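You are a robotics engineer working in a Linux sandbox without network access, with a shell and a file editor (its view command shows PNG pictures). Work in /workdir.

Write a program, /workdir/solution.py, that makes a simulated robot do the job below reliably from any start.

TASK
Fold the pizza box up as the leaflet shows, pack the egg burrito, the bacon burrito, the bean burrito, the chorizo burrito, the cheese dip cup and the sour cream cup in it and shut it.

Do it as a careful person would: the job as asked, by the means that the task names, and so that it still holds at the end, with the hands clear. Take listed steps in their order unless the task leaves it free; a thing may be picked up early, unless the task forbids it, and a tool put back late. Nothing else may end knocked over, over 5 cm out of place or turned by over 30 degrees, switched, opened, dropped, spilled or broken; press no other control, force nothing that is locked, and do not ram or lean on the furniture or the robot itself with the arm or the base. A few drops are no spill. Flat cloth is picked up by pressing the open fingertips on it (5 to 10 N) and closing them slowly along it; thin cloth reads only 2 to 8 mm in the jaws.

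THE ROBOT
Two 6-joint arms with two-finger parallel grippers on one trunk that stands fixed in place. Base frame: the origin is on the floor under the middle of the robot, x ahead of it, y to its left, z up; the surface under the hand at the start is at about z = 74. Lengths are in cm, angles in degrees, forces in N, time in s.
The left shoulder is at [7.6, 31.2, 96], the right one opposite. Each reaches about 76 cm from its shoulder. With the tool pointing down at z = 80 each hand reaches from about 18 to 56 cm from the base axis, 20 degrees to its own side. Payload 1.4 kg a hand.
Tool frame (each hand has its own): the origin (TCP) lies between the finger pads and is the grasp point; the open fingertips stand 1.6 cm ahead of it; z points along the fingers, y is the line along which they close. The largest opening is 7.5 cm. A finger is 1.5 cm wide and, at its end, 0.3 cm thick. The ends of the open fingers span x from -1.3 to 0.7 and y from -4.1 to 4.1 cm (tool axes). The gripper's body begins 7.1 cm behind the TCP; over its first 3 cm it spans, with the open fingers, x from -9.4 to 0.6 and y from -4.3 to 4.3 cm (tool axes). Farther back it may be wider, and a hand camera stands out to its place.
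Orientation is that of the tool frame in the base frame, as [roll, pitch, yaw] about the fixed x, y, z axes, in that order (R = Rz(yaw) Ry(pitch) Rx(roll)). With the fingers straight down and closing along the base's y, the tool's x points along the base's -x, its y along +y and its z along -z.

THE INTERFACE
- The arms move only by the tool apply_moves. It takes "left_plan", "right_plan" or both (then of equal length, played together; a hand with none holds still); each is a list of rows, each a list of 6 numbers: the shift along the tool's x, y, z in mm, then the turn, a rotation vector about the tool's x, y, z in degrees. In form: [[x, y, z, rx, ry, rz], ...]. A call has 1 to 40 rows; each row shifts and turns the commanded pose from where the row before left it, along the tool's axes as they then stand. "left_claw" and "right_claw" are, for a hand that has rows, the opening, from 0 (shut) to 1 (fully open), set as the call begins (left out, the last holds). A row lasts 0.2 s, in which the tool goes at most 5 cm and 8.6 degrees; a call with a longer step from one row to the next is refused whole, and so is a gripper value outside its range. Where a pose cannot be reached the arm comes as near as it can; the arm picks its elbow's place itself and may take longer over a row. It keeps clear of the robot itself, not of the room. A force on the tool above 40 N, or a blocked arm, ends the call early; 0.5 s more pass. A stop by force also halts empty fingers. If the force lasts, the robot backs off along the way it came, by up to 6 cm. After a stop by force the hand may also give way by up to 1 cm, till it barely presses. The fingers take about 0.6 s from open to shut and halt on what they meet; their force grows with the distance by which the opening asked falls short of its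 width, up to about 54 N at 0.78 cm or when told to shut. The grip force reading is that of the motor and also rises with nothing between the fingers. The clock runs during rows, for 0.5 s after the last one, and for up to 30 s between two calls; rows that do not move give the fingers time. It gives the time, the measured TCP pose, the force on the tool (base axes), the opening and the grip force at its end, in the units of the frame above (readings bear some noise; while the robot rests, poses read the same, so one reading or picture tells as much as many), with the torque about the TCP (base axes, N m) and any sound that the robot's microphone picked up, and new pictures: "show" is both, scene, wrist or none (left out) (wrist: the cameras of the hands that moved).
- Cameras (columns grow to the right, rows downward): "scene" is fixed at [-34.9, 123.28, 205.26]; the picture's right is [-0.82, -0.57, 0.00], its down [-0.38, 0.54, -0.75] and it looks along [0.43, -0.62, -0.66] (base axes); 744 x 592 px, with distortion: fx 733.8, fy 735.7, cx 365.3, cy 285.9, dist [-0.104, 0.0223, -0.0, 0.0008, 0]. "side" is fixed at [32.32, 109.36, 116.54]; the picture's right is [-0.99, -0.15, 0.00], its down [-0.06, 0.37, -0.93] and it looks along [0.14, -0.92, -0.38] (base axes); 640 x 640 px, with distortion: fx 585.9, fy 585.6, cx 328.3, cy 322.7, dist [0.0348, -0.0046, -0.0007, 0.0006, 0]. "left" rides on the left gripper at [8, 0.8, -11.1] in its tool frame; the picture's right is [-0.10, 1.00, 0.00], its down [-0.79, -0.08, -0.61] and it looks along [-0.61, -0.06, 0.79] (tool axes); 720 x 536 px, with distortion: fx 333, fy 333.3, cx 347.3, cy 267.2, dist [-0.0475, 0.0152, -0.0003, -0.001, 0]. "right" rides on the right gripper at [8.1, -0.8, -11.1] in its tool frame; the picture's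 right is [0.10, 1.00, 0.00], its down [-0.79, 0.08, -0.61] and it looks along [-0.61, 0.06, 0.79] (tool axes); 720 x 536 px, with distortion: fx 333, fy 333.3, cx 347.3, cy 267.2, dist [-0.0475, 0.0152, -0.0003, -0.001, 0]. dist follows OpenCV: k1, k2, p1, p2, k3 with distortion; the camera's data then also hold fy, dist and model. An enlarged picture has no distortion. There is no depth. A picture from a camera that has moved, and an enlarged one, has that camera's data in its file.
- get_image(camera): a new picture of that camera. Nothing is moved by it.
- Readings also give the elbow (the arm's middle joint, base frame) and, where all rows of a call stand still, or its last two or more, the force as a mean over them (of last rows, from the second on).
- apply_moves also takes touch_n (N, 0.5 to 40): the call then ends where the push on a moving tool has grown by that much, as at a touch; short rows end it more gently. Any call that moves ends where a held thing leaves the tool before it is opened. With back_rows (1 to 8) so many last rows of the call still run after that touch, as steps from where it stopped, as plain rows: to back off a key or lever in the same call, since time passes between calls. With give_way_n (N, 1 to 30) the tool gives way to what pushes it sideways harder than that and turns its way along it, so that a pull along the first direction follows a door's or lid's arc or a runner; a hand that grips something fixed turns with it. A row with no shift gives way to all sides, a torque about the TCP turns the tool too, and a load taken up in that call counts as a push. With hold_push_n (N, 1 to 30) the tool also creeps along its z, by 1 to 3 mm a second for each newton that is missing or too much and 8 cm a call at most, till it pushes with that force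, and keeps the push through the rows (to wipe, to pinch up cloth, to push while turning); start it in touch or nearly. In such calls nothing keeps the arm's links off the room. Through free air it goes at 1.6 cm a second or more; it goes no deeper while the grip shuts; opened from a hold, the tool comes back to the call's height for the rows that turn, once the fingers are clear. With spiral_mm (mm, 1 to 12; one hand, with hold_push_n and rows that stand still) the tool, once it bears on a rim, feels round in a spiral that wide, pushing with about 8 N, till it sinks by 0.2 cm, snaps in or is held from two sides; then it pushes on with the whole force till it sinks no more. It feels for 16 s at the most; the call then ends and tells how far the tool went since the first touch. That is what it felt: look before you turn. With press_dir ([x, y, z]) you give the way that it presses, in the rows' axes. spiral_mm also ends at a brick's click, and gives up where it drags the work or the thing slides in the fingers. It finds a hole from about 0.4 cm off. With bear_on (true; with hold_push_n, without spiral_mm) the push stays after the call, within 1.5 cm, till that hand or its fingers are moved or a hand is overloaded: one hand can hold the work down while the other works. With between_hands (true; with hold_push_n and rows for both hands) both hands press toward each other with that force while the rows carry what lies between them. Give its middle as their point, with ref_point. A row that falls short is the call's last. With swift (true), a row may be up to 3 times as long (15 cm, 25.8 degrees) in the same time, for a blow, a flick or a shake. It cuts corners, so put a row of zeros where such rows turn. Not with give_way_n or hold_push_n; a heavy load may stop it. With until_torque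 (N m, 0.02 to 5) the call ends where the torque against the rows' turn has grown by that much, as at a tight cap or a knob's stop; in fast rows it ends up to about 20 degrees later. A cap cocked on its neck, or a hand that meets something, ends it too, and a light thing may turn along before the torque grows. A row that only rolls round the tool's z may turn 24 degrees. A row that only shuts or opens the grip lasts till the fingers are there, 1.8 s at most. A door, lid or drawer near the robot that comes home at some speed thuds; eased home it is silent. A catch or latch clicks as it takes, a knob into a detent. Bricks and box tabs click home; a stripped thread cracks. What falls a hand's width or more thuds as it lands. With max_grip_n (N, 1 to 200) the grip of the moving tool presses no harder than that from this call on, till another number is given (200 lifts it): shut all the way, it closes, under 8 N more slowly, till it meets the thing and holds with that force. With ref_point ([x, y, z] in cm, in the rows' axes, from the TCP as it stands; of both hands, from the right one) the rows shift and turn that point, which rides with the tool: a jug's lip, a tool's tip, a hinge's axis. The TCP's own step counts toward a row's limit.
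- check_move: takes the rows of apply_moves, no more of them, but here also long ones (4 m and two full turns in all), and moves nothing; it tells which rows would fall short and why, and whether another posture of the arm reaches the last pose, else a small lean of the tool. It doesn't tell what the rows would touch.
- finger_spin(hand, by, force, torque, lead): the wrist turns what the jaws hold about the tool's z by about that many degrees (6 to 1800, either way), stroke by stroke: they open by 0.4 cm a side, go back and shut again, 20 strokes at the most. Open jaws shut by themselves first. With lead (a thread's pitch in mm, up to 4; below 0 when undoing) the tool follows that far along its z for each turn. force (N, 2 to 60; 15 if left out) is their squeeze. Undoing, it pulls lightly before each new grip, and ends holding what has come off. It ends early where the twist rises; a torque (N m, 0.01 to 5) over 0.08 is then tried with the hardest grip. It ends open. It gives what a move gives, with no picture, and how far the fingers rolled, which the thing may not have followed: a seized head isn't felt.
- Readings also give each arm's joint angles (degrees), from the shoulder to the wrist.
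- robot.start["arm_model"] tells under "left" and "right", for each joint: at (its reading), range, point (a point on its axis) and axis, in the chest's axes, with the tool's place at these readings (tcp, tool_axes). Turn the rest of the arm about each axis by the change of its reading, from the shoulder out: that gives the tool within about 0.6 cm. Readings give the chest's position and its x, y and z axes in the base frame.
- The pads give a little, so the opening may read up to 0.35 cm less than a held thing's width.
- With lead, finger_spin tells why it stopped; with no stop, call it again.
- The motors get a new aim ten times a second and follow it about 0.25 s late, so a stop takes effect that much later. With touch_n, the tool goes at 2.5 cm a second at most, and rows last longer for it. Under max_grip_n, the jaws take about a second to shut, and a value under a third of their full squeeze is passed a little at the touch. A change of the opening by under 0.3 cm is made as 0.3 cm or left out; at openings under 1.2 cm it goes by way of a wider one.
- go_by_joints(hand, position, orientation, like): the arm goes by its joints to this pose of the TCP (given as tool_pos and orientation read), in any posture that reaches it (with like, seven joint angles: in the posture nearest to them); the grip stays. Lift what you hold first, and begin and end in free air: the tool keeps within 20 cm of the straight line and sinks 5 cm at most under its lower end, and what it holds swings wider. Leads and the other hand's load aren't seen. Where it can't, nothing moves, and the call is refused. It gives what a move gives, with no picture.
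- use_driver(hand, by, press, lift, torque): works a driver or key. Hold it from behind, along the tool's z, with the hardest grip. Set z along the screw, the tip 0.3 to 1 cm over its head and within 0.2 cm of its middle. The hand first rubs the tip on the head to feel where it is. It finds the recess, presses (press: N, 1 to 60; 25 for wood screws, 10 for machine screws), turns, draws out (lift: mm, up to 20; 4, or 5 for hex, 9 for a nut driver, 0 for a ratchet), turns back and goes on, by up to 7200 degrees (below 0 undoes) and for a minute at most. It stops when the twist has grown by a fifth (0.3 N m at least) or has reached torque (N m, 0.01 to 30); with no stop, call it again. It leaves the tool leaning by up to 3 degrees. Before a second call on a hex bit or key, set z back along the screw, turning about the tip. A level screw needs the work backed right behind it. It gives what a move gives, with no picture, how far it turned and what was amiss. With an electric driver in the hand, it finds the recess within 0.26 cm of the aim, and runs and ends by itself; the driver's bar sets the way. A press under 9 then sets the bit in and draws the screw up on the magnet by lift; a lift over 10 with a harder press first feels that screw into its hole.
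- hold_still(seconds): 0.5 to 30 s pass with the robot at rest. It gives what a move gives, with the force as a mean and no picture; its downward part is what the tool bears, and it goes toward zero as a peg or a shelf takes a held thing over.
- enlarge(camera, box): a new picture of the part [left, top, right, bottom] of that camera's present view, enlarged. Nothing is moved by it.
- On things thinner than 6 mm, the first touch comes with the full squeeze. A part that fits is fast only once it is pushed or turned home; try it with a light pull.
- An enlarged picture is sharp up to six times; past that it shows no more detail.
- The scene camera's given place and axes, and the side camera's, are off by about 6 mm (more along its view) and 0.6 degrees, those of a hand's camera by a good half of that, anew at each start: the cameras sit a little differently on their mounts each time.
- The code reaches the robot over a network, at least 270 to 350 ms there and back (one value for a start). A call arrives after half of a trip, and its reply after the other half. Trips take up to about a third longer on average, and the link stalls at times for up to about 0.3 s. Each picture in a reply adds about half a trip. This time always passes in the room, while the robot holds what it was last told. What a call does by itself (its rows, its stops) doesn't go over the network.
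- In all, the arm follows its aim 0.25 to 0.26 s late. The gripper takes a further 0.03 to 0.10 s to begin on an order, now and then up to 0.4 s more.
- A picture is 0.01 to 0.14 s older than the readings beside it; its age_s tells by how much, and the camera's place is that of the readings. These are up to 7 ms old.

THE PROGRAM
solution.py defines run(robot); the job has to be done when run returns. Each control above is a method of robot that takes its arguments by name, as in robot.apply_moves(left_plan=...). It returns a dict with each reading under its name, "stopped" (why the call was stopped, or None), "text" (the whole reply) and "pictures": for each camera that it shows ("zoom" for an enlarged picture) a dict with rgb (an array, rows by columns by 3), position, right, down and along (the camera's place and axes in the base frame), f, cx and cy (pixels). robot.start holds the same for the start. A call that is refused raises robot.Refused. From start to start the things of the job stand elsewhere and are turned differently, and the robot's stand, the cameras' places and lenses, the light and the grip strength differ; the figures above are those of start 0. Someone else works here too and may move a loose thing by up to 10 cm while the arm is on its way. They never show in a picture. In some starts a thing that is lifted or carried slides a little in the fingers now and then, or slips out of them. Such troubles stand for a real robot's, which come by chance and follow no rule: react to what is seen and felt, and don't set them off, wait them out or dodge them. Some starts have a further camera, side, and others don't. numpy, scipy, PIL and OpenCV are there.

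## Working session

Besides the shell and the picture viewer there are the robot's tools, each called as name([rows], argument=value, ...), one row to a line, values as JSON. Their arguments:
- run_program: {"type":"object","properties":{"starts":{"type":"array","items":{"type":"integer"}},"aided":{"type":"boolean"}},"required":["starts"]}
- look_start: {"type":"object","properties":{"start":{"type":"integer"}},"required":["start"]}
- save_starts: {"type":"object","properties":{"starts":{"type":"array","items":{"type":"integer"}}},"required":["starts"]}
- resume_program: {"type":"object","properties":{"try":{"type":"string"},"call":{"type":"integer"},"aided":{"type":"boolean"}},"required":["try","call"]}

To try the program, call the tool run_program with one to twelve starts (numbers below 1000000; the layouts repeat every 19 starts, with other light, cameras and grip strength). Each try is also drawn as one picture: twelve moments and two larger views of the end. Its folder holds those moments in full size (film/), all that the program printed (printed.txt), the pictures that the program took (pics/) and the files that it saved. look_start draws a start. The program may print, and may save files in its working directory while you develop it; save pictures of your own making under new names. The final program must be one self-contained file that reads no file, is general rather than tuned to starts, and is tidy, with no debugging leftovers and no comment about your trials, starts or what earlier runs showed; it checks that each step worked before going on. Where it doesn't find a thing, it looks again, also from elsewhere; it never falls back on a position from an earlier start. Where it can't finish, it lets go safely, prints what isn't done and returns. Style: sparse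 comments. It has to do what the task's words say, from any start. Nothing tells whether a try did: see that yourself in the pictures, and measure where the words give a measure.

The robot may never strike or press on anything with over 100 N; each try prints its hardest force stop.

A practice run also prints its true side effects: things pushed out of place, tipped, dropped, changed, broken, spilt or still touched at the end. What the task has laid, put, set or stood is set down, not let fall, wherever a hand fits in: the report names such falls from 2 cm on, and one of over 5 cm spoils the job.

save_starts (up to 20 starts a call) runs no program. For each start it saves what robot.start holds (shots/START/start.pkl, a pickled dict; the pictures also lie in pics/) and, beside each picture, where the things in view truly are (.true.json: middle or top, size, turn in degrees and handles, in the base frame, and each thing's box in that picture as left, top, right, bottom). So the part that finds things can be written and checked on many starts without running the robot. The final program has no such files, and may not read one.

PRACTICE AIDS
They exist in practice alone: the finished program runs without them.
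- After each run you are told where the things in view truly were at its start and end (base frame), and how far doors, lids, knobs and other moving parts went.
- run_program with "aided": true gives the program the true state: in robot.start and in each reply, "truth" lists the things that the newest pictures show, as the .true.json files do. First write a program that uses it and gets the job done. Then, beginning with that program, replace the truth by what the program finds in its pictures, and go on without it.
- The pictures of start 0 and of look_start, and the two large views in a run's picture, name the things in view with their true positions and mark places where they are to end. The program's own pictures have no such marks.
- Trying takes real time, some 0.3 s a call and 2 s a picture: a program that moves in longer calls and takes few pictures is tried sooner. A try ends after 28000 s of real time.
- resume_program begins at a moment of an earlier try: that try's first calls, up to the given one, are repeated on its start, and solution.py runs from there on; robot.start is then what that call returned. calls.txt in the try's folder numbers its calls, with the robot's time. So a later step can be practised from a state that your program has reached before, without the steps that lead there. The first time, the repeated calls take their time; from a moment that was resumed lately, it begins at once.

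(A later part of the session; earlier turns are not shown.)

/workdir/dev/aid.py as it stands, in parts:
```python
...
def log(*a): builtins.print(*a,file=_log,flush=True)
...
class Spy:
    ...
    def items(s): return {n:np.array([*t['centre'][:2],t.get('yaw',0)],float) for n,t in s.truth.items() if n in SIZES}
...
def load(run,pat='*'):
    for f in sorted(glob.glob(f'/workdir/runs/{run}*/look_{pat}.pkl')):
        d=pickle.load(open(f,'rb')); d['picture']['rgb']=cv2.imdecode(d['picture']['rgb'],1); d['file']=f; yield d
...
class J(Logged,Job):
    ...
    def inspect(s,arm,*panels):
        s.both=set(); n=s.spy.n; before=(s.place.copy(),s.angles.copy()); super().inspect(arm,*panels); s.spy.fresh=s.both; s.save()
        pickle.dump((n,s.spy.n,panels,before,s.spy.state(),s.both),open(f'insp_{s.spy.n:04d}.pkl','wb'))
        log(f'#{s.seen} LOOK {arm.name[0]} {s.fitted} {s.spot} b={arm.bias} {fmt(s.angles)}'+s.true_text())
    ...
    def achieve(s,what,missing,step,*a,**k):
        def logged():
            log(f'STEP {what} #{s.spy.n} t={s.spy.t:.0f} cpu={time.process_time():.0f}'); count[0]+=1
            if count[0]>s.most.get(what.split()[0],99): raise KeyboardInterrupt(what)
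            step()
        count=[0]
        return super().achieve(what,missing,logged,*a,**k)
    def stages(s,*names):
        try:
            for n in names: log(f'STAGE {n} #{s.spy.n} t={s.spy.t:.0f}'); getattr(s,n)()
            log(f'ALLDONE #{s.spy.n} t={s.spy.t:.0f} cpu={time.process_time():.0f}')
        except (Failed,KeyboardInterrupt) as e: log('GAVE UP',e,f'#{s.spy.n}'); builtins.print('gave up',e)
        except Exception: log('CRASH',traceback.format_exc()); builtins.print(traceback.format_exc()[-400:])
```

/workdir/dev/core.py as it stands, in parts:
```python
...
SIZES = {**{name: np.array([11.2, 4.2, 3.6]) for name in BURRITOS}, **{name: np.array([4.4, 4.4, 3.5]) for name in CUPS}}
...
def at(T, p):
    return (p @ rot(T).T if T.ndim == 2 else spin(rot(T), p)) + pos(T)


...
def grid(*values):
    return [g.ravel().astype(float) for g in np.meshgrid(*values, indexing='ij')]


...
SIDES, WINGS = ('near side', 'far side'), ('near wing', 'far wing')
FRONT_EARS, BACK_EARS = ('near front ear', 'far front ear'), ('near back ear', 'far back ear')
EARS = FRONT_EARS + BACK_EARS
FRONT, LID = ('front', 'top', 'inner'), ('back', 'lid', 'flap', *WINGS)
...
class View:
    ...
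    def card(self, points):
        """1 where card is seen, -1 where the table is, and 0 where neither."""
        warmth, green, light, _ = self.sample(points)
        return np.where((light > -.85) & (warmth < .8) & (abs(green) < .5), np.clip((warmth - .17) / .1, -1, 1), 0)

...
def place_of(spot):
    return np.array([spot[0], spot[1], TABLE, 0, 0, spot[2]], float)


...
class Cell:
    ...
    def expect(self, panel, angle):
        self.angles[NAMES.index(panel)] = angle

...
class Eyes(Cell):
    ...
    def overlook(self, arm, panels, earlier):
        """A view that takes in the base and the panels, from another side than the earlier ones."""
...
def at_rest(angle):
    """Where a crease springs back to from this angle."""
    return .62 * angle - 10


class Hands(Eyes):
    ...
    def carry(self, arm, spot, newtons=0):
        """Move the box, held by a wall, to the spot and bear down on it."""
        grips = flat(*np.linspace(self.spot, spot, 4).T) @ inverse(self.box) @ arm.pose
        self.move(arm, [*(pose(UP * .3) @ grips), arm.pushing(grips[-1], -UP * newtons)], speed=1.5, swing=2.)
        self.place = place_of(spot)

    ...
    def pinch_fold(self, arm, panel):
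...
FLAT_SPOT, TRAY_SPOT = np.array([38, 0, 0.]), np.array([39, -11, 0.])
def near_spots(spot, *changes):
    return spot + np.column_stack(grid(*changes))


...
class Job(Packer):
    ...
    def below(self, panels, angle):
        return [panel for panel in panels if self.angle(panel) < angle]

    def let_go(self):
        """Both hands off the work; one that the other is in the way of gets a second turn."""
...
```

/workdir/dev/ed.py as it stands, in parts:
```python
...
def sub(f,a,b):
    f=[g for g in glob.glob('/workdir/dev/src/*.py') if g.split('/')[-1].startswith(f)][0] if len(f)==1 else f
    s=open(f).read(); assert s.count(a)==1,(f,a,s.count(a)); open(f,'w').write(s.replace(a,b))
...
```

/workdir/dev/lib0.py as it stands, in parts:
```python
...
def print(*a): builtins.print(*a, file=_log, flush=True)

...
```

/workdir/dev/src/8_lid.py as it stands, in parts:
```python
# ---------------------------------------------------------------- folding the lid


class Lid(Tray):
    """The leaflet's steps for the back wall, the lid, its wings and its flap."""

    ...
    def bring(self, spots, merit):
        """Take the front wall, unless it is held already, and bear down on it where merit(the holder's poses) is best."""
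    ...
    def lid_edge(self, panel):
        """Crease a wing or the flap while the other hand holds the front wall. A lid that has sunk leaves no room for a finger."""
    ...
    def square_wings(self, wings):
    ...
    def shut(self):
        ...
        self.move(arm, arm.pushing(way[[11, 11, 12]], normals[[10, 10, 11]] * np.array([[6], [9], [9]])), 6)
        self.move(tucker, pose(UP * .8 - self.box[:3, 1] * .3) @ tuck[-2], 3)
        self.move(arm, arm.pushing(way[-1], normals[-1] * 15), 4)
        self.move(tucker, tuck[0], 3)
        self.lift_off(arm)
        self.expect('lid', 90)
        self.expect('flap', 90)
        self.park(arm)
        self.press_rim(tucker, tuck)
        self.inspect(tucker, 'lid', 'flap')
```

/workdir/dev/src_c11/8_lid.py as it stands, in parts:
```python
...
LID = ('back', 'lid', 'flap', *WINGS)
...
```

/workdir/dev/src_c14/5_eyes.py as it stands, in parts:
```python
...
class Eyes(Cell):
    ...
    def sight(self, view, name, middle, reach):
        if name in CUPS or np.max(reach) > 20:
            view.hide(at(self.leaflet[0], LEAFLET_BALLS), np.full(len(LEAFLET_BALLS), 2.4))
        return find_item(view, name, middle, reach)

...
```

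```bash
cd /workdir; sed -n '405,480p' runs/085_start1014/calls.txt | cut -c1-150; cat runs/085_start1014/printed.txt
```

```text
405 1058.4 s apply_moves
406 1064.6 s apply_moves
407 1067.6 s apply_moves
408 1069.4 s apply_moves
409 1070.8 s apply_moves
410 1075.5 s apply_moves
411 1075.8 s get_image
412 1077.8 s apply_moves
413 1080.2 s apply_moves
414 1081.8 s apply_moves
415 1083.9 s apply_moves
416 1086.9 s apply_moves
417 1088.3 s apply_moves
418 1091.8 s apply_moves
419 1092.1 s get_image
420 1095.1 s apply_moves
421 1095.4 s get_image
422 1109.4 s apply_moves
423 1111.6 s apply_moves
424 1111.9 s get_image
425 1117.2 s apply_moves
426 1117.5 s get_image
427 1125.0 s apply_moves
428 1128.3 s apply_moves
429 1130.3 s apply_moves
430 1133.5 s apply_moves
431 1138.0 s apply_moves
432 1143.0 s apply_moves
433 1146.6 s apply_moves
434 1146.9 s get_image
435 1151.5 s apply_moves
436 1151.8 s get_image
437 1157.4 s apply_moves
438 1160.8 s apply_moves
439 1161.1 s get_image
440 1164.9 s apply_moves
441 1165.2 s get_image
442 1171.7 s apply_moves
443 1172.0 s get_image
444 1174.1 s apply_moves
445 1177.9 s apply_moves
446 1181.1 s apply_moves
447 1183.7 s apply_moves
448 1186.0 s apply_moves
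449 1187.4 s apply_moves
450 1190.8 s apply_moves
451 1191.1 s get_image
452 1196.3 s apply_moves
453 1196.6 s get_image
454 1202.8 s apply_moves
455 1204.7 s apply_moves
456 1205.0 s get_image
457 1209.7 s apply_moves
458 1210.0 s get_image
459 1217.7 s apply_moves
460 1218.0 s get_image
461 1220.0 s apply_moves
462 1224.0 s apply_moves
463 1227.2 s apply_moves
464 1229.9 s apply_moves
465 1231.7 s apply_moves
466 1233.2 s apply_moves
467 1237.6 s apply_moves
468 1237.9 s get_image
469 1242.6 s apply_moves
470 1242.9 s get_image
471 1276.5 s apply_moves
472 1279.2 s apply_moves
473 1279.5 s get_image
474 1282.9 s apply_moves
475 1283.2 s get_image
476 1315.5 s apply_moves
477 1318.7 s apply_moves
478 1319.0 s get_image
479 1322.4 s apply_moves
480 1322.7 s get_image
folding the flap: the fingers missed the flap
folding the flap: the left hand was stopped on its way
folding the flap: the fingers missed the flap
folding the flap: the left hand was stopped on its way
Stopped: folding the flap did not work. Not done: folding the lid, packing the food, shutting the box.
```

```bash
cd /workdir; cat runs/088_start1014/solution.py; echo -----; cat runs/087_start1014/solution.py; grep -n 'STEP\|PRINT\|GAVE\|ALLDONE' runs/088_start1014/log.txt
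```

```text
import sys; sys.path.insert(0,'/workdir/dev')
from aid import *
class K(J):
    def take_over(s,arm):
        if arm.name=='left' or hasattr(s,'fh'): Job.take_over(s,arm)
        else: arm.aim=arm.sent=arm.reading
    def first(s):
        s.pinch_fold(s.left,'far wing'); s.inspect(s.left,'far wing')
    def rest(s):
        self=s
        for panel in (*WINGS, 'flap'):
            self.achieve(f'folding the {panel}', lambda: self.below([panel], 30), lambda: self.lid_edge(panel), [panel])
        self.bring(near_spots(TRAY_SPOT, (0, -2, 2), (0, -3, 3), (0, 6, -6)), lambda held: 0)
        self.let_go()
        self.achieve('squaring the wings', lambda: self.below(WINGS, 82), lambda: self.square_wings(self.below(WINGS, 82)), WINGS, 6, False)
        self.achieve('raising the back wall', lambda: self.slope < 9, self.raise_lid, ['back'])
        self.let_go()
def run(robot):
    s=K(robot); S=pickle.load(open('/workdir/dev/st1014.pkl','rb'))
    for a in s.arms: a.__dict__.update(S['arms'][a.name])
    s.leaflet=S['leaflet']; s.edge=S['edge']; s.bare=S['bare']; s.place=place_of((39.04,-11.36,2.87))
    for n in SIDES+EARS+FRONT: s.expect(n,90)
    s.firm=SIDES+FRONT_EARS+FRONT; s.expect('back',17); s.expect('near wing',52)
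    s.items={n:np.array(p)+[1.1,.6,0] for n,p in zip(SIZES,[(36.4,-44.6,-90),(50.4,-41.5,116),(40.2,-56.5,-147),(65.5,-35.8,-112),(44.1,50.5,0),(34,50.9,0)])}
    s.peek=('shut',); s.peek_cam='scene'; s.show=(*LID,*BACK_EARS,*SIDES,'top')
    s.stages('first','rest','fill','close')
-----
import sys; sys.path.insert(0,'/workdir/dev')
from aid import *
class K(J):
    def take_over(s,arm):
        if arm.name=='left' or hasattr(s,'fh'): Job.take_over(s,arm)
        else: arm.aim=arm.sent=arm.reading
def run(robot):
    s=K(robot); S=pickle.load(open('/workdir/dev/st1014.pkl','rb'))
    for a in s.arms: a.__dict__.update(S['arms'][a.name])
    s.leaflet=S['leaflet']; s.edge=(0,15); s.place=place_of((39.04,-11.36,2.87))
    for n in SIDES+EARS+FRONT: s.expect(n,90)
    s.firm=SIDES+FRONT_EARS+FRONT; s.expect('back',17); s.expect('near wing',52)
    s.peek=('pinch_fold','set_grip','travel'); s.peek_cam='scene'; s.show=(*LID,*BACK_EARS,*SIDES,'top')
    s.robot.get_image(camera='scene'); log('START',s.brief())
    try:
        s.pinch_fold(s.left,'far wing'); s.inspect(s.left,'far wing')
    except Failed as e: log(e)
16:STEP folding the flap #13 t=1252 cpu=13
46:STEP squaring the wings #41 t=1333 cpu=24
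122:STEP squaring the wings #106 t=1481 cpu=55
194:STEP squaring the wings #167 t=1628 cpu=86
235:STEP squaring the wings #201 t=1719 cpu=103
273:STEP squaring the wings #232 t=1807 cpu=117
287:PRINT squaring the wings: the fingers missed the wall
297:STEP squaring the wings #248 t=1878 cpu=220
333:STEP raising the back wall #277 t=1955 cpu=236
358:STEP raising the back wall #301 t=2039 cpu=250
369:PRINT raising the back wall: the left hand could not reach its aim
378:STEP raising the back wall #321 t=2101 cpu=264
407:STEP moving the box #345 t=2193 cpu=279
425:STEP moving the box #361 t=2236 cpu=288
442:STEP packing the egg burrito #375 t=2278 cpu=295
460:STEP packing the bacon burrito #391 t=2314 cpu=298
479:STEP packing the bean burrito #408 t=2345 cpu=300
497:STEP packing the chorizo burrito #424 t=2378 cpu=302
526:STEP packing the cheese dip cup #452 t=2435 cpu=305
544:STEP packing the sour cream cup #469 t=2478 cpu=311
564:STEP shutting the box #486 t=2521 cpu=318
597:ALLDONE #526 t=2626 cpu=328
```

```bash
cd /workdir; grep -n 'STEP shutting' -A70 runs/080_start12/log.txt | sed -n '30,75p' | cut -c1-250; for r in runs/083_* runs/084_*; do echo $r $(grep -c PRINT $r/log.txt) $(tail -1 $r/log.txt | cut -c1-80) "|" $(grep PRINT $r/log.txt | cut -c7-70 | tr '\n' ';'); done
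```

```text
850-   choose shut l 3.7 z=[-0.02, -0.91, -0.42] x=[-0.97, -0.09, 0.23]
851-#797 travel:858<park:869 r tip=[ -7.9 -36.3  20.4] F=[ 0.4 -0.1  0.3] w=7.49 g=0
852-#798 travel:858<shut:1705 l tip=[ 4.2 19.4 22.6] F=[-0.8  0.5  0.1] w=0.00 g=37
853-#800 shut:1706 [[ 38.5 -10.8  -2. ] t0 fbe=89 nbe=88 back=50 lid=54 fw=93 nw=98 flap=33]<logged:121 l tip=[ 4.1 13.3 20.9] F=[0.1 0.7 0.2] w=0.00 g=37
854-#802 shut:1707 [[ 37.7 -17.7 -12. ] t0 fbe=93 nbe=91 back=59 lid=61 fw=92 nw=98 flap=33]<logged:121 l tip=[ 5.1  1.5 13.4] F=[-0.7 -1.9 -5.7] w=0.00 g=37
855-#803 travel:858<shut:1710 r tip=[ -0.2 -18.2  12. ] F=[ 0.4  0.7 -0.9] w=0.00 g=42
856-#805 shut:1711 [[ 37.7 -17.7 -12. ] t0 fbe=94 front=90 top=82 inner=97 back=60 lid=60 fw=92]<logged:121 l tip=[ 5.1  1.7 12.5] F=[ 0.2 -5.9 -7.6] w=0.00 g=37
857-#806 settle:753<shut:1712 r tip=[ -0.3 -15.3   7.6] F=[ 0.5  0.8 -0.9] w=0.00 g=42
858-#807 settle:758<shut:1712 r tip=[ -0.3 -15.    7.8] F=[ 0.7  0.9 -1.3] w=0.00 g=42
859-#808 settle:758<shut:1712 r tip=[ -0.3 -15.    7.8] F=[ 0.6  1.1 -2. ] w=0.00 g=42
860-#809 settle:758<shut:1712 r tip=[ -0.3 -14.9   7.9] F=[ 0.9  1.2 -2.7] w=0.00 g=42
861-#811 shut:1713 [[ 33.7 -20.3 -28. ] t0 fbe=92 nbe=90 back=34 lid=56 fw=92 nw=98 flap=131]<logged:121 r tip=[ 0.1 -8.1  7. ] F=[ 0.2  1.6 -2.1] w=0.00 g=43
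862-#813 shut:1714 [[ 33.7 -21.6 -24. ] t0 fbe=92 nbe=90 back=21 lid=65 fw=92 nw=98]<logged:121 l tip=[2.7 4.  1.8] F=[-0.4 -2.4 -3.8] w=0.00 g=37
863-#815 shut:1715 [[ 33.7 -21.6 -24. ] t0 fbe=92 nbe=90 top=82 inner=97 back=33 lid=53 fw=92]<logged:121 r tip=[ -0.2 -11.1   8.2] F=[ 0.3  0.4 -1.7] w=0.00 g=43
864-#817 shut:1716 [[ 33.7 -21.6 -24. ] t0 fbe=92 nbe=90 top=82 inner=97 back=33 lid=53 fw=92]<logged:121 l tip=[2.1 4.5 0.3] F=[-0.5 -0.3 -4.9] w=0.00 g=37
865-#818 settle:753<shut:1718 r tip=[  0.3 -10.7   7.7] F=[ 0.5  1.6 -5.4] w=0.00 g=43
866-#819 settle:758<shut:1718 r tip=[ -0.3 -10.5   6.4] F=[-0.1  0.1  0.2] w=0.00 g=43
867-#820 settle:758<shut:1718 r tip=[ -0.2 -10.4   6.7] F=[ 0.1 -0.   0.9] w=0.00 g=42
868-#821 settle:758<shut:1718 r tip=[ -0.  -10.4   6.9] F=[ 0.1 -0.1  1. ] w=0.00 g=42
869-#823 shut:1719 [[ 33.7 -21.6 -24. ] t0 fbe=92 nbe=90 top=82 back=33 lid=53 fw=92]<logged:121 r tip=[  0.3 -10.7   5.9] F=[-0.2  0.7 -1.4] w=0.00 g=42
870-#825 shut:1720 [[ 33.7 -21.6 -24. ] t0 fbe=92 nbe=90 top=82 inner=97 back=33 lid=52]<logged:121 r tip=[ -0.  -18.1  12. ] F=[ 0.4  0.4 -0.6] w=0.00 g=42
871-#826 lift_off:1140<shut:1721 l tip=[2.4 4.2 0.8] F=[ 0.  -0.4 -1.1] w=0.00 g=37
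872-#827 lift_off:1147<shut:1721 l tip=[2.1 4.7 6.4] F=[ 0.1 -0.8 -1.1] w=0.00 g=37
873-#828 travel:858<park:869 l tip=[-9.5 56.  20.5] F=[-0.   0.  -0.5] w=0.00 g=37
874-#829 travel:858<overlook:1073 r tip=[-17.5  -3.5  21.9] F=[ 0.6  0.3 -1.1] w=7.49 g=0
875-#831 travel:858<overlook:1073 r tip=[ -5.1 -15.1  25.2] F=[ 0.6  0.6 -1.7] w=7.49 g=0
876-#833 travel:858<overlook:1073 r tip=[-10.5   5.6  35.9] F=[-0.4 -0.3  1. ] w=7.49 g=0
877-#835 travel:858<overlook:1073 r tip=[-6.4  0.9 30.8] F=[0.1 0.2 0.1] w=7.49 g=0
878-#836 LOOK r [(150, 235), (160, 165), (151, 203), (261, 127)] [ 38.7 -10.9 -23.9] b=[-0.   0.   0.1] fs=90 ns=90 ffe=90 fbe=130 nfe=90 nbe=112 front=90 top=90 inner=90 back=105 fw=114 nw=91 flap=91 | TRUE [ 33.7 -21.6 -24. ] t0 ns=89 ffe=90 fbe=92
879:STEP shutting the box #836 t=2028 cpu=243
880-GAVE UP shutting the box #836
runs/083_start19 0 ALLDONE #892 t=2228 cpu=273 |
runs/083_start22 2 ALLDONE #800 t=2164 cpu=350 | locking the front wall: a stop made both hands give way;locking the front wall: a stop made both hands give way;
runs/083_start26 4 ALLDONE #864 t=2203 cpu=267 | locking the front wall: a stop made both hands give way;locking the front wall: a stop made both hands give way;packing the bean burrito: the bean burrito did not get to its pl;packing the sour cream cup: the left hand has no room;
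runs/083_start28 0 GAVE UP raising the side walls #309 |
runs/083_start30 1 ALLDONE #747 t=1904 cpu=240 | packing the bacon burrito: the bacon burrito did not get to its ;
runs/083_start31 1 ALLDONE #805 t=2044 cpu=269 | clearing the table: the bean burrito did not get to its place;
runs/083_start32 5 ALLDONE #915 t=2356 cpu=368 | clearing the table: the chorizo burrito did not get to its place;locking the front wall: the right hand has no room;locking the front wall: a stop made both hands give way;packing the bean burrito: the bean burrito did not get to its pl;packing the sour cream cup: the left hand has no room;
runs/083_start33 0 ALLDONE #759 t=1918 cpu=243 |
runs/083_start34 3 ALLDONE #779 t=2038 cpu=246 | packing the bacon burrito: the bacon burrito did not get to its ;packing the cheese dip cup: the cheese dip cup has moved;packing the cheese dip cup: the cheese dip cup has moved;
runs/083_start35 0 GAVE UP raising the side walls #312 |
runs/083_start36 5 ALLDONE #850 t=2169 cpu=267 | clearing the table: the sour cream cup has moved;raising the side walls: the right hand could not reach its aim;raising the side walls: the left hand could not reach its aim;packing the bacon burrito: the bacon burrito did not get to its ;packing the bean burrito: the bean burrito did not get to its pl;
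runs/083_start37 0 GAVE UP raising the back wall #614 |
runs/084_start20 1 ALLDONE #823 t=2044 cpu=249 | folding the near wing: the box has moved;
runs/084_start21 4 ALLDONE #828 t=2058 cpu=232 | folding the far wing: the box has moved;folding the far wing: the box has moved;packing the chorizo burrito: the chorizo burrito did not get to ;packing the chorizo burrito: the chorizo burrito did not get to ;
runs/084_start23 0 ALLDONE #727 t=1826 cpu=229 |
runs/084_start24 1 ALLDONE #800 t=2061 cpu=253 | clearing the table: the chorizo burrito has moved;
runs/084_start25 3 GAVE UP folding the front ears #286 | folding the front ears: the right hand has no room;folding the front ears: the right hand has no room;folding the front ears: the right hand has no room;
runs/084_start27 2 ALLDONE #728 t=1838 cpu=213 | folding the near back ear: the left hand could not reach its aim;packing the bean burrito: the bean burrito did not get to its pl;
runs/084_start28 2 ALLDONE #758 t=1914 cpu=227 | clearing the table: the bean burrito did not get to its place;packing the egg burrito: the egg burrito did not get to its plac;
runs/084_start29 1 ALLDONE #762 t=1980 cpu=243 | folding the far wing: the box has moved;
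runs/084_start35 1 ALLDONE #773 t=2070 cpu=257 | packing the sour cream cup: the sour cream cup did not get to it;
runs/084_start37 1 ALLDONE #765 t=2070 cpu=348 | clearing the table: the cheese dip cup has moved;
runs/084_start38 0 ALLDONE #844 t=2062 cpu=247 |
runs/084_start52 1 ALLDONE #757 t=1958 cpu=238 | packing the egg burrito: the egg burrito has moved;
```

```bash
cd /workdir; dev/py - <<'EOF'
from ed import *
sub('8',"""        self.press_rim(tucker, tuck)
        self.inspect(tucker, 'lid', 'flap')""","""        self.press_rim(tucker, tuck)
        self.check_lid(tucker)

    def check_lid(self, arm):
        \"\"\"A lid that has sprung back leaves the tray's outline as it was, but the food in sight.\"\"\"
        if (self.overlook(arm, ['lid'], []).card(at(self.box, COVER)) > .5).mean() < .7:
            for panel in ('back', 'lid', 'flap'):
                self.expect(panel, at_rest(95))
            self.inspect(arm, 'back', 'lid', 'flap')
        else:
            self.inspect(arm, 'lid', 'flap')""")
sub('8',"""# ---------------------------------------------------------------- folding the lid

""","""# ---------------------------------------------------------------- folding the lid

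COVER = np.column_stack(grid(np.linspace(-7, 7, 21), np.linspace(-7, 7, 21), [5.8]))

""")
EOF
sed -n 1,10p dev/src/8_lid.py
cat > solution.py <<'EOF'
import sys; sys.path.insert(0,'/workdir/dev')
from aid import *
class K(J):
    tucks=0
    def first(s):
        s.carry(s.right,s.spot,8)
        s.pinch_fold(s.left,'far wing'); s.inspect(s.left,'far wing')
        s.misses=1
        try: s.lid_edge('flap')
        except Failed as e: log('PRINT',e); s.let_go(); s.inspect(s.right,'flap')
        s.misses=0
    def rest(s):
        self=s
        for panel in (*WINGS, 'flap'):
            self.achieve(f'folding the {panel}', lambda: self.below([panel], 30), lambda: self.lid_edge(panel), [panel])
        self.bring(near_spots(TRAY_SPOT, (0, -2, 2), (0, -3, 3), (0, 6, -6)), lambda held: 0)
        self.let_go()
        self.achieve('squaring the wings', lambda: self.below(WINGS, 82), lambda: self.square_wings(self.below(WINGS, 82)), WINGS, 6, False)
        self.achieve('raising the back wall', lambda: self.slope < 9, self.raise_lid, ['back'])
        self.let_go()
    def tuck_flap(s,arm,way):
        s.tucks+=1
        if s.tucks>1: super().tuck_flap(arm,way)
    def press_rim(s,arm,tuck): super().press_rim(arm,tuck)
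    def move(s,arm,way,*a,**k):
        f=sys._getframe(1)
        if s.tucks==1 and f.f_code.co_name=='shut' and arm is s.right and not s.__dict__.get('second'): return True
        return super().move(arm,way,*a,**k)
    def check_lid(s,arm): s.second=True; super().check_lid(arm)
def run(robot):
    s=K(robot); S=pickle.load(open('/workdir/dev/st1014.pkl','rb'))
    for a in s.arms: a.__dict__.update({k:v for k,v in S['arms'][a.name].items() if k in('offsets','shift','white','mount')})
    s.leaflet=S['leaflet']; s.edge=S['edge']; s.bare=S['bare']; s.place=place_of((39.04,-11.36,2.87))
    for n in SIDES+EARS+FRONT: s.expect(n,90)
    s.firm=SIDES+FRONT_EARS+FRONT; s.expect('back',17); s.expect('near wing',52)
    s.items={n:np.array(p)+[1.1,.6,0] for n,p in zip(SIZES,[(36.4,-44.6,-90),(50.4,-41.5,116),(40.2,-56.5,-147),(65.5,-35.8,-112),(44.1,50.5,0),(34,50.9,0)])}
    s.peek=('shut','move'); s.peek=(); s.show=(*LID,*BACK_EARS,*SIDES,'top'); s.most={'shutting':2,'squaring':3}
    s.stages('first','rest','fill')
    s.peek=('move',); s.peek_cam='scene'
    s.stages('close')
EOF
python3 - <<'EOF'
import sys,pickle; sys.path.insert(0,'/workdir/dev')
x=pickle.load(open('/workdir/dev/st1014.pkl','rb')); print(x['arms']['left'].keys())
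EOF
```

```text
# ---------------------------------------------------------------- folding the lid

COVER = np.column_stack(grid(np.linspace(-7, 7, 21), np.linspace(-7, 7, 21), [5.8]))


class Lid(Tray):
    """The leaflet's steps for the back wall, the lid, its wings and its flap."""

    @property
    def slope(self):
dict_keys(['offsets', 'shift', 'white', 'mount'])
```

resume_program(try="085_start1014", call=458, aided=true)

```text
start 1014: the program ran to its end; ended at 1993 s after 341 calls; force stops 0; side effects: none; picture: runs/089_start1014/film.png
truly, at the start (base frame, cm): pizza box middle [46.0, -10.6, 74.1], turned 27.0 degrees; egg burrito middle [34.8, -34.3, 75.8], turned -34.0 degrees; pizza box inside top [45.9, -10.4, 74.3], turned 27.0 degrees; bacon burrito middle [50.4, -41.5, 75.8], turned 116.0 degrees; bean burrito middle [68.3, -18.6, 75.8], turned -134.0 degrees; chorizo burrito middle [65.5, -35.8, 75.8], turned -112.0 degrees; cheese dip cup middle [50.6, 44.7, 75.7], turned -56.0 degrees; sour cream cup middle [58.8, 45.1, 75.7], turned 38.0 degrees; pizza box lid flap middle [28.3, 23.9, 74.1], turned to 0.0 degrees (shut 90.0, open 0.0); pizza box left front ear middle [40.6, -28.2, 74.1], turned to -0.0 degrees (shut 90.0, open 0.0); pizza box right lid wing middle [44.4, 18.6, 74.1], turned to 0.0 degrees (shut 90.0, open 0.0); pizza box lid middle [34.0, 12.9, 74.1], turned to 0.0 degrees (shut 90.0, open 0.0); pizza box inner wall middle [54.9, -28.0, 74.1], turned to -0.0 degrees (shut 90.0, open 0.0); pizza box left lid wing middle [23.2, 7.8, 74.1], turned to 0.0 degrees (shut 90.0, open 0.0)
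truly, at the end (base frame, cm): pizza box middle [41.6, -20.2, 74.1], turned -1.0 degrees; egg burrito middle [38.7, -12.1, 76.1], turned -1.0 degrees; pizza box inside top [41.6, -20.0, 74.3], turned -1.0 degrees; bacon burrito middle [38.3, -16.5, 76.1], turned 179.0 degrees; bean burrito middle [38.1, -20.7, 76.1], turned -1.0 degrees; chorizo burrito middle [37.9, -24.9, 76.1], turned 179.0 degrees; cheese dip cup middle [47.3, -14.6, 76.0], turned 32.0 degrees; sour cream cup middle [47.5, -21.5, 76.0], turned 39.0 degrees; pizza box left lid wing middle [31.8, 0.7, 86.4], turned to 75.9 degrees (shut 90.0, open 0.0); pizza box lid middle [42.0, 1.9, 84.7], turned to 15.8 degrees (shut 90.0, open 0.0); pizza box lid flap middle [42.1, 8.0, 94.5], turned to 58.1 degrees (shut 90.0, open 0.0); pizza box right lid wing middle [51.7, 0.3, 86.4], turned to 88.3 degrees (shut 90.0, open 0.0); pizza box left back ear middle [34.5, -9.7, 77.0], turned to 90.1 degrees (shut 90.0, open 0.0); pizza box back wall middle [41.8, -7.2, 75.6], turned to 32.4 degrees (shut 90.0, open 0.0); pizza box right back ear middle [49.1, -10.0, 77.0], turned to 91.1 degrees (shut 90.0, open 0.0); pizza box left side middle [31.4, -20.0, 76.9], turned to 88.7 degrees (shut 90.0, open 0.0)
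truly, parts that move: pizza box lid flap turns from 90 (shut) to 0 (open) degrees: 0 at the start, 0 to 106.2 on the way, 58.1 at the end; pizza box left front ear turns from 90 (shut) to 0 (open) degrees: -0 at the start, -0 to 90 on the way, 89.9 at the end; pizza box right lid wing turns from 90 (shut) to 0 (open) degrees: 0 at the start, 0 to 171 on the way, 88.3 at the end; pizza box lid turns from 90 (shut) to 0 (open) degrees: 0 at the start, -2.3 to 39.9 on the way, 15.8 at the end; pizza box inner wall turns from 90 (shut) to 0 (open) degrees: -0 at the start, -0 to 98.1 on the way, 98.1 at the end; pizza box left lid wing turns from 90 (shut) to 0 (open) degrees: 0 at the start, 0 to 134.2 on the way, 75.9 at the end; pizza box front wall turns from 90 (shut) to 0 (open) degrees: 90.1 at the start, 89.5 to 90.4 on the way, 89.6 at the end; pizza box wall top turns from 90 (shut) to 0 (open) degrees: 83.7 at the start, 81.1 to 83.7 on the way, 81.1 at the end
gave up shutting the box
```

```bash
cd /workdir; grep -n 'STEP\|PRINT\|GAVE\|ALLDONE\|STAGE' runs/089_start1014/log.txt; sed -n '1,75p' runs/089_start1014/log.txt | sed 's/ffe=90 //g; s/nfe=90 //g; s/front=90 //g; s/inner=9[07] //g; s/fs=\(89\|90\) //g; s/ns=\(89\|90\) //g; s/top=90 //g' | cut -c1-210
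```

```text
2:STAGE first #2 t=1219
50:STAGE rest #47 t=1367
61:STEP squaring the wings #57 t=1393 cpu=38
129:STAGE fill #114 t=1527
131:STEP packing the egg burrito #114 t=1527 cpu=63
153:STEP packing the bacon burrito #134 t=1561 cpu=65
174:STEP packing the bean burrito #153 t=1595 cpu=67
196:STEP packing the chorizo burrito #173 t=1635 cpu=69
218:STEP packing the cheese dip cup #193 t=1680 cpu=71
236:STEP packing the sour cream cup #209 t=1721 cpu=77
254:ALLDONE #225 t=1761 cpu=83
255:STAGE close #225 t=1761
256:STEP shutting the box #225 t=1761 cpu=83
285:STEP shutting the box #278 t=1858 cpu=92
319:STEP shutting the box #341 t=1992 cpu=101
320:GAVE UP shutting the box #341
resumed without state
STAGE first #2 t=1219
#3 move:28<carry:1202 r tip=[  1.5 -10.3   1.4] F=[-0.5 -0.1 -7.7] w=0.86 g=34
   choose pinch_way l 1.6 z=[0.01, -0.81, -0.59] x=[-0.7, 0.41, -0.58]
#4 move:28<travel:860 l tip=[12.6 35.9  9.5] F=[ 0.5 -0.3 -0.3] w=6.29 g=0
#5 AIM l [(345, 75)] [ 39.  -12.6   1.8] b=[ 0.   0.1 -0.1] fbe=90 nbe=90 back=16 nw=52 | TRUE [ 37.8 -11.8   1. ] t0 top=84 inner=97
#6 move:28<pinch_fold:1304 l tip=[12.4 32.   6. ] F=[-0.6 -0.2 -0.4] w=6.29 g=0
#7 move:28<pinch_fold:1305 l tip=[11.6 31.8  6.5] F=[ 0.7 -0.7 -2.6] w=0.68 g=42
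#8 move:28<pinch_fold:1314 l tip=[ 7.5 31.3  8. ] F=[ 4.3 -3.2 -2.4] w=0.55 g=35
#9 move:28<pinch_fold:1315 l tip=[10.2 31.2  8.5] F=[ 1.9 -0.9 -2. ] w=0.49 g=32
#10 move:28<set_grip:751 l tip=[10.7 31.3  8.3] F=[ 1.3 -0.5 -0.8] w=2.50 g=0
#11 move:28<pinch_fold:1317 l tip=[11.2 35.5 10.8] F=[-0.1 -0.1 -0.1] w=2.50 g=0
#12 move:28<travel:860 l tip=[-5.2 23.3 30.9] F=[ 0.1 -0.3 -0.5] w=7.49 g=0
#14 move:28<travel:860 l tip=[ 6.1 26.1 20.8] F=[-0.2  0.2  0.2] w=7.49 g=0
#15 LOOK l [(311, 2), (251, 3)] [ 38.8 -11.6   4.6] b=[ 0.  -0.  -0.2] fbe=90 nbe=90 back=8 fw=50 nw=52 | TRUE [ 37.5 -12.2   3. ] t0 fbe=91 top=84 fw=52
   spot [ 39. -11.   0.]
#16 move:28<carry:1202 r tip=[ 0.8 -9.9  1.4] F=[-0.5 -0.  -8.1] w=0.88 g=34
#17 move:28<travel:860 l tip=[ 0. 24. 19.] F=[-0.1  0.3  0.2] w=7.49 g=0
#19 move:28<travel:860 l tip=[-7.6  9.3 24.5] F=[-0.   0.2 -0.2] w=7.49 g=0
#20 LOOK l [(226, 3), (329, 7)] [ 38.7 -11.3   0.3] b=[ 0.   0.  -0.2] fbe=89 nbe=90 back=7 fw=49 nw=52 | TRUE [ 37.6 -11.7  -1. ] t0 fbe=91 nbe=90 top=84 lid=-2
   choose raise_way l 1.8 z=[0.24, -0.87, -0.42] x=[-0.96, -0.26, 0.0]
   choose raise_way l 1.8 z=[0.24, -0.87, -0.42] x=[-0.96, -0.26, 0.0]
#21 move:28<travel:860 l tip=[-0.2 45.1  6.2] F=[-0.2  0.1  0.2] w=0.00 g=37
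#22 move:28<raise_lid:1672 r tip=[  1.7 -10.7   1.5] F=[ 0.   0.8 -0.1] w=0.88 g=34
#23 move:28<raise_lid:1673 l tip=[-0.3 38.1  5.1] F=[ 0.5 -0.   0.1] w=0.00 g=37
#24 move:28<raise_lid:1674 r tip=[  1.7 -10.2   1.4] F=[-0.5 -0.4 -8.1] w=0.86 g=34
#25 move:28<raise_lid:1675 l tip=[-0.1 10.  27.8] F=[-0.3 -0.2 -0.2] w=0.00 g=37
#26 move:28<raise_lid:1676 l tip=[-0.  45.1  6.3] F=[-0.4  0.3  0.3] w=0.00 g=37
#27 move:28<travel:860 l tip=[-4.7 28.6 26. ] F=[-0.5 -0.4 -1.2] w=7.49 g=0
#29 move:28<travel:860 l tip=[-11.8  11.8  22.7] F=[ 0.  -0.1 -0.1] w=7.49 g=0
#30 LOOK l [(348, 2), (267, 9)] [ 38.9 -11.3   0.2] b=[-0.   0.  -0.3] fbe=89 nbe=90 back=20 lid=2 fw=52 nw=52 | TRUE [ 37.7 -11.7  -1. ] t0 fbe=91 top=83 inner=98 nw=51
   spot [ 39. -11.   0.]
#31 move:28<carry:1202 r tip=[  1.5 -10.    1.4] F=[-0.4 -0.2 -8. ] w=0.86 g=34
#32 move:28<travel:860 l tip=[-10.4  24.6  15.5] F=[-0.3  0.6  0.8] w=7.49 g=0
#34 move:28<travel:860 l tip=[-12.3   6.4  15.6] F=[-0.4  0.4  0.3] w=7.49 g=0
#35 LOOK l [(260, 18), (273, 12)] [ 39.2 -11.1   0.3] b=[ 0.   0.  -0.3] fbe=89 nbe=90 back=20 lid=2 fw=53 nw=52 | TRUE [ 37.8 -11.5  -1. ] t0 nbe=90 top=83 inner=98 lid=-2 nw=51
   choose pinch_way l 2.1 z=[0.35, -0.87, -0.35] x=[-0.94, -0.32, -0.13]
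   choose pinch_way l 2.1 z=[0.35, -0.87, -0.35] x=[-0.94, -0.32, -0.13]
#36 move:28<travel:860 l tip=[-1.4 40.7 11.9] F=[-0.7  1.   0.8] w=4.50 g=0
#37 AIM l [(264, 28)] [ 38.8 -10.    2. ] b=[ 0.  -0.1  0.2] fbe=89 nbe=90 back=20 lid=2 fw=53 nw=52 | TRUE [ 37.8 -11.5  -1. ] t0 top=83 inner=98 lid=-2
#38 move:28<pinch_fold:1304 l tip=[ 0.3 36.2 10.3] F=[-0.7  1.4  0.8] w=4.50 g=0
#39 move:28<pinch_fold:1305 l tip=[ 0.3 36.2 10.3] F=[-1.9  1.5  0.8] w=0.21 g=52
#40 move:28<pinch_fold:1314 l tip=[ 0.7 33.  11.4] F=[-0.3  1.4 -1.8] w=0.21 g=52
#41 move:28<pinch_fold:1315 l tip=[ 0.1 34.8 11.5] F=[-0.2  0.7  1.9] w=0.21 g=52
#42 move:28<set_grip:751 l tip=[ 0.1 35.  11.4] F=[-0.1  0.4  1.2] w=2.52 g=0
#43 move:28<pinch_fold:1317 l tip=[-1.4 36.  16.2] F=[-0.   0.  -0.4] w=2.52 g=0
#44 move:28<travel:860 l tip=[ 0.5 32.8 18. ] F=[0.4 0.7 1.1] w=7.49 g=0
#46 move:28<travel:860 l tip=[-13.1  18.   28.1] F=[-0.1  0.   0.5] w=7.49 g=0
#47 LOOK l [(288, 28), (308, 5)] [ 39.  -10.8   0.2] b=[-0.  -0.  -0.3] fbe=89 nbe=90 back=18 lid=2 fw=53 nw=53 flap=51 | TRUE [ 37.8 -11.4  -1. ] t0 fbe=91 nbe=90 top=83 inner=98 flap=53
STAGE rest #47 t=1367
   spot [ 39. -11.   0.]
#48 move:28<carry:1202 r tip=[  1.5 -10.5   1.4] F=[-0.3 -0.3 -8. ] w=0.86 g=34
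#49 move:28<travel:860 l tip=[-15.1  15.4  19.5] F=[ 0.5 -0.3 -1. ] w=7.49 g=0
#51 move:28<travel:860 l tip=[-4.7 28.5 25.9] F=[0.2 0.1 0.4] w=7.49 g=0
#52 LOOK l [(242, 2), (339, 3)] [ 39.1 -10.9   0.2] b=[ 0.  -0.  -0.1] fbe=89 nbe=90 back=18 lid=2 fw=53 nw=52 flap=51 | TRUE [ 37.7 -11.4  -1. ] t0 nbe=90 top=82 inner=98 nw=51 flap=53
#53 move:28<lift_off:1142 r tip=[  1.4 -10.3   1.5] F=[ 0.1 -0.2 -0.4] w=0.86 g=35
#54 move:28<set_grip:751 r tip=[  1.4 -10.2   1.5] F=[ 0.1 -0.2 -0.5] w=4.47 g=0
#55 move:28<lift_off:1149 r tip=[  1.4 -10.2   7.2] F=[ 0.2 -0.2  1.1] w=4.47 g=0
#56 move:28<travel:860 l tip=[-12.5  57.1  20.4] F=[-0.2  0.2  0.5] w=7.49 g=0
#57 move:28<travel:860 r tip=[-13.  -35.2  20.4] F=[-0.1  0.1 -0.3] w=4.47 g=0
STEP squaring the wings #57 t=1393 cpu=38
   choose sweep_way l 1.2 z=[-0.32, -0.56, -0.77] x=[-0.1, 0.82, -0.56]
   choose sweep_way l 2.2 z=[0.32, -0.56, -0.77] x=[-0.94, -0.1, -0.32]
   choose lid_press_way r 1.0 z=[0.0, 0.41, -0.91] x=[-1.0, 0.0, 0.0]
   choose sweep_way l 1.2 z=[-0.32, -0.56, -0.77] x=[-0.1, 0.82, -0.56]
   choose sweep_way l 2.2 z=[0.32, -0.56, -0.77] x=[-0.94, -0.1, -0.32]
   choose lid_press_way r 1.0 z=[0.0, 0.41, -0.91] x=[-1.0, 0.0, 0.0]
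   choose sweep_way l 1.2 z=[-0.32, -0.56, -0.77] x=[-0.1, 0.82, -0.56]
   choose sweep_way l 2.2 z=[0.32, -0.56, -0.77] x=[-0.94, -0.1, -0.32]
   choose lid_press_way r 1.0 z=[0.0, 0.41, -0.91] x=[-1.0, 0.0, 0.0]
#58 move:28<travel:860 r tip=[ 2.1 21.4  8.2] F=[ 0.   0.2 -0.1] w=0.00 g=40
#59 move:28<square_wings:1720 r tip=[ 1.8 21.6  0.2] F=[ -0.9  -0.2 -23.2] w=0.00 g=40
   choose sweep_way l 0.7 z=[-0.32, -0.56, -0.77] x=[0.15, 0.77, -0.62]
#60 move:28<set_grip:751 l tip=[-12.5  47.1  35.2] F=[-0.1 -0.1  0.6] w=0.00 g=37
#61 move:28<travel:860 l tip=[-17.3  26.6  12.1] F=[ 0.4 -0.1  1.2] w=0.00 g=37
```

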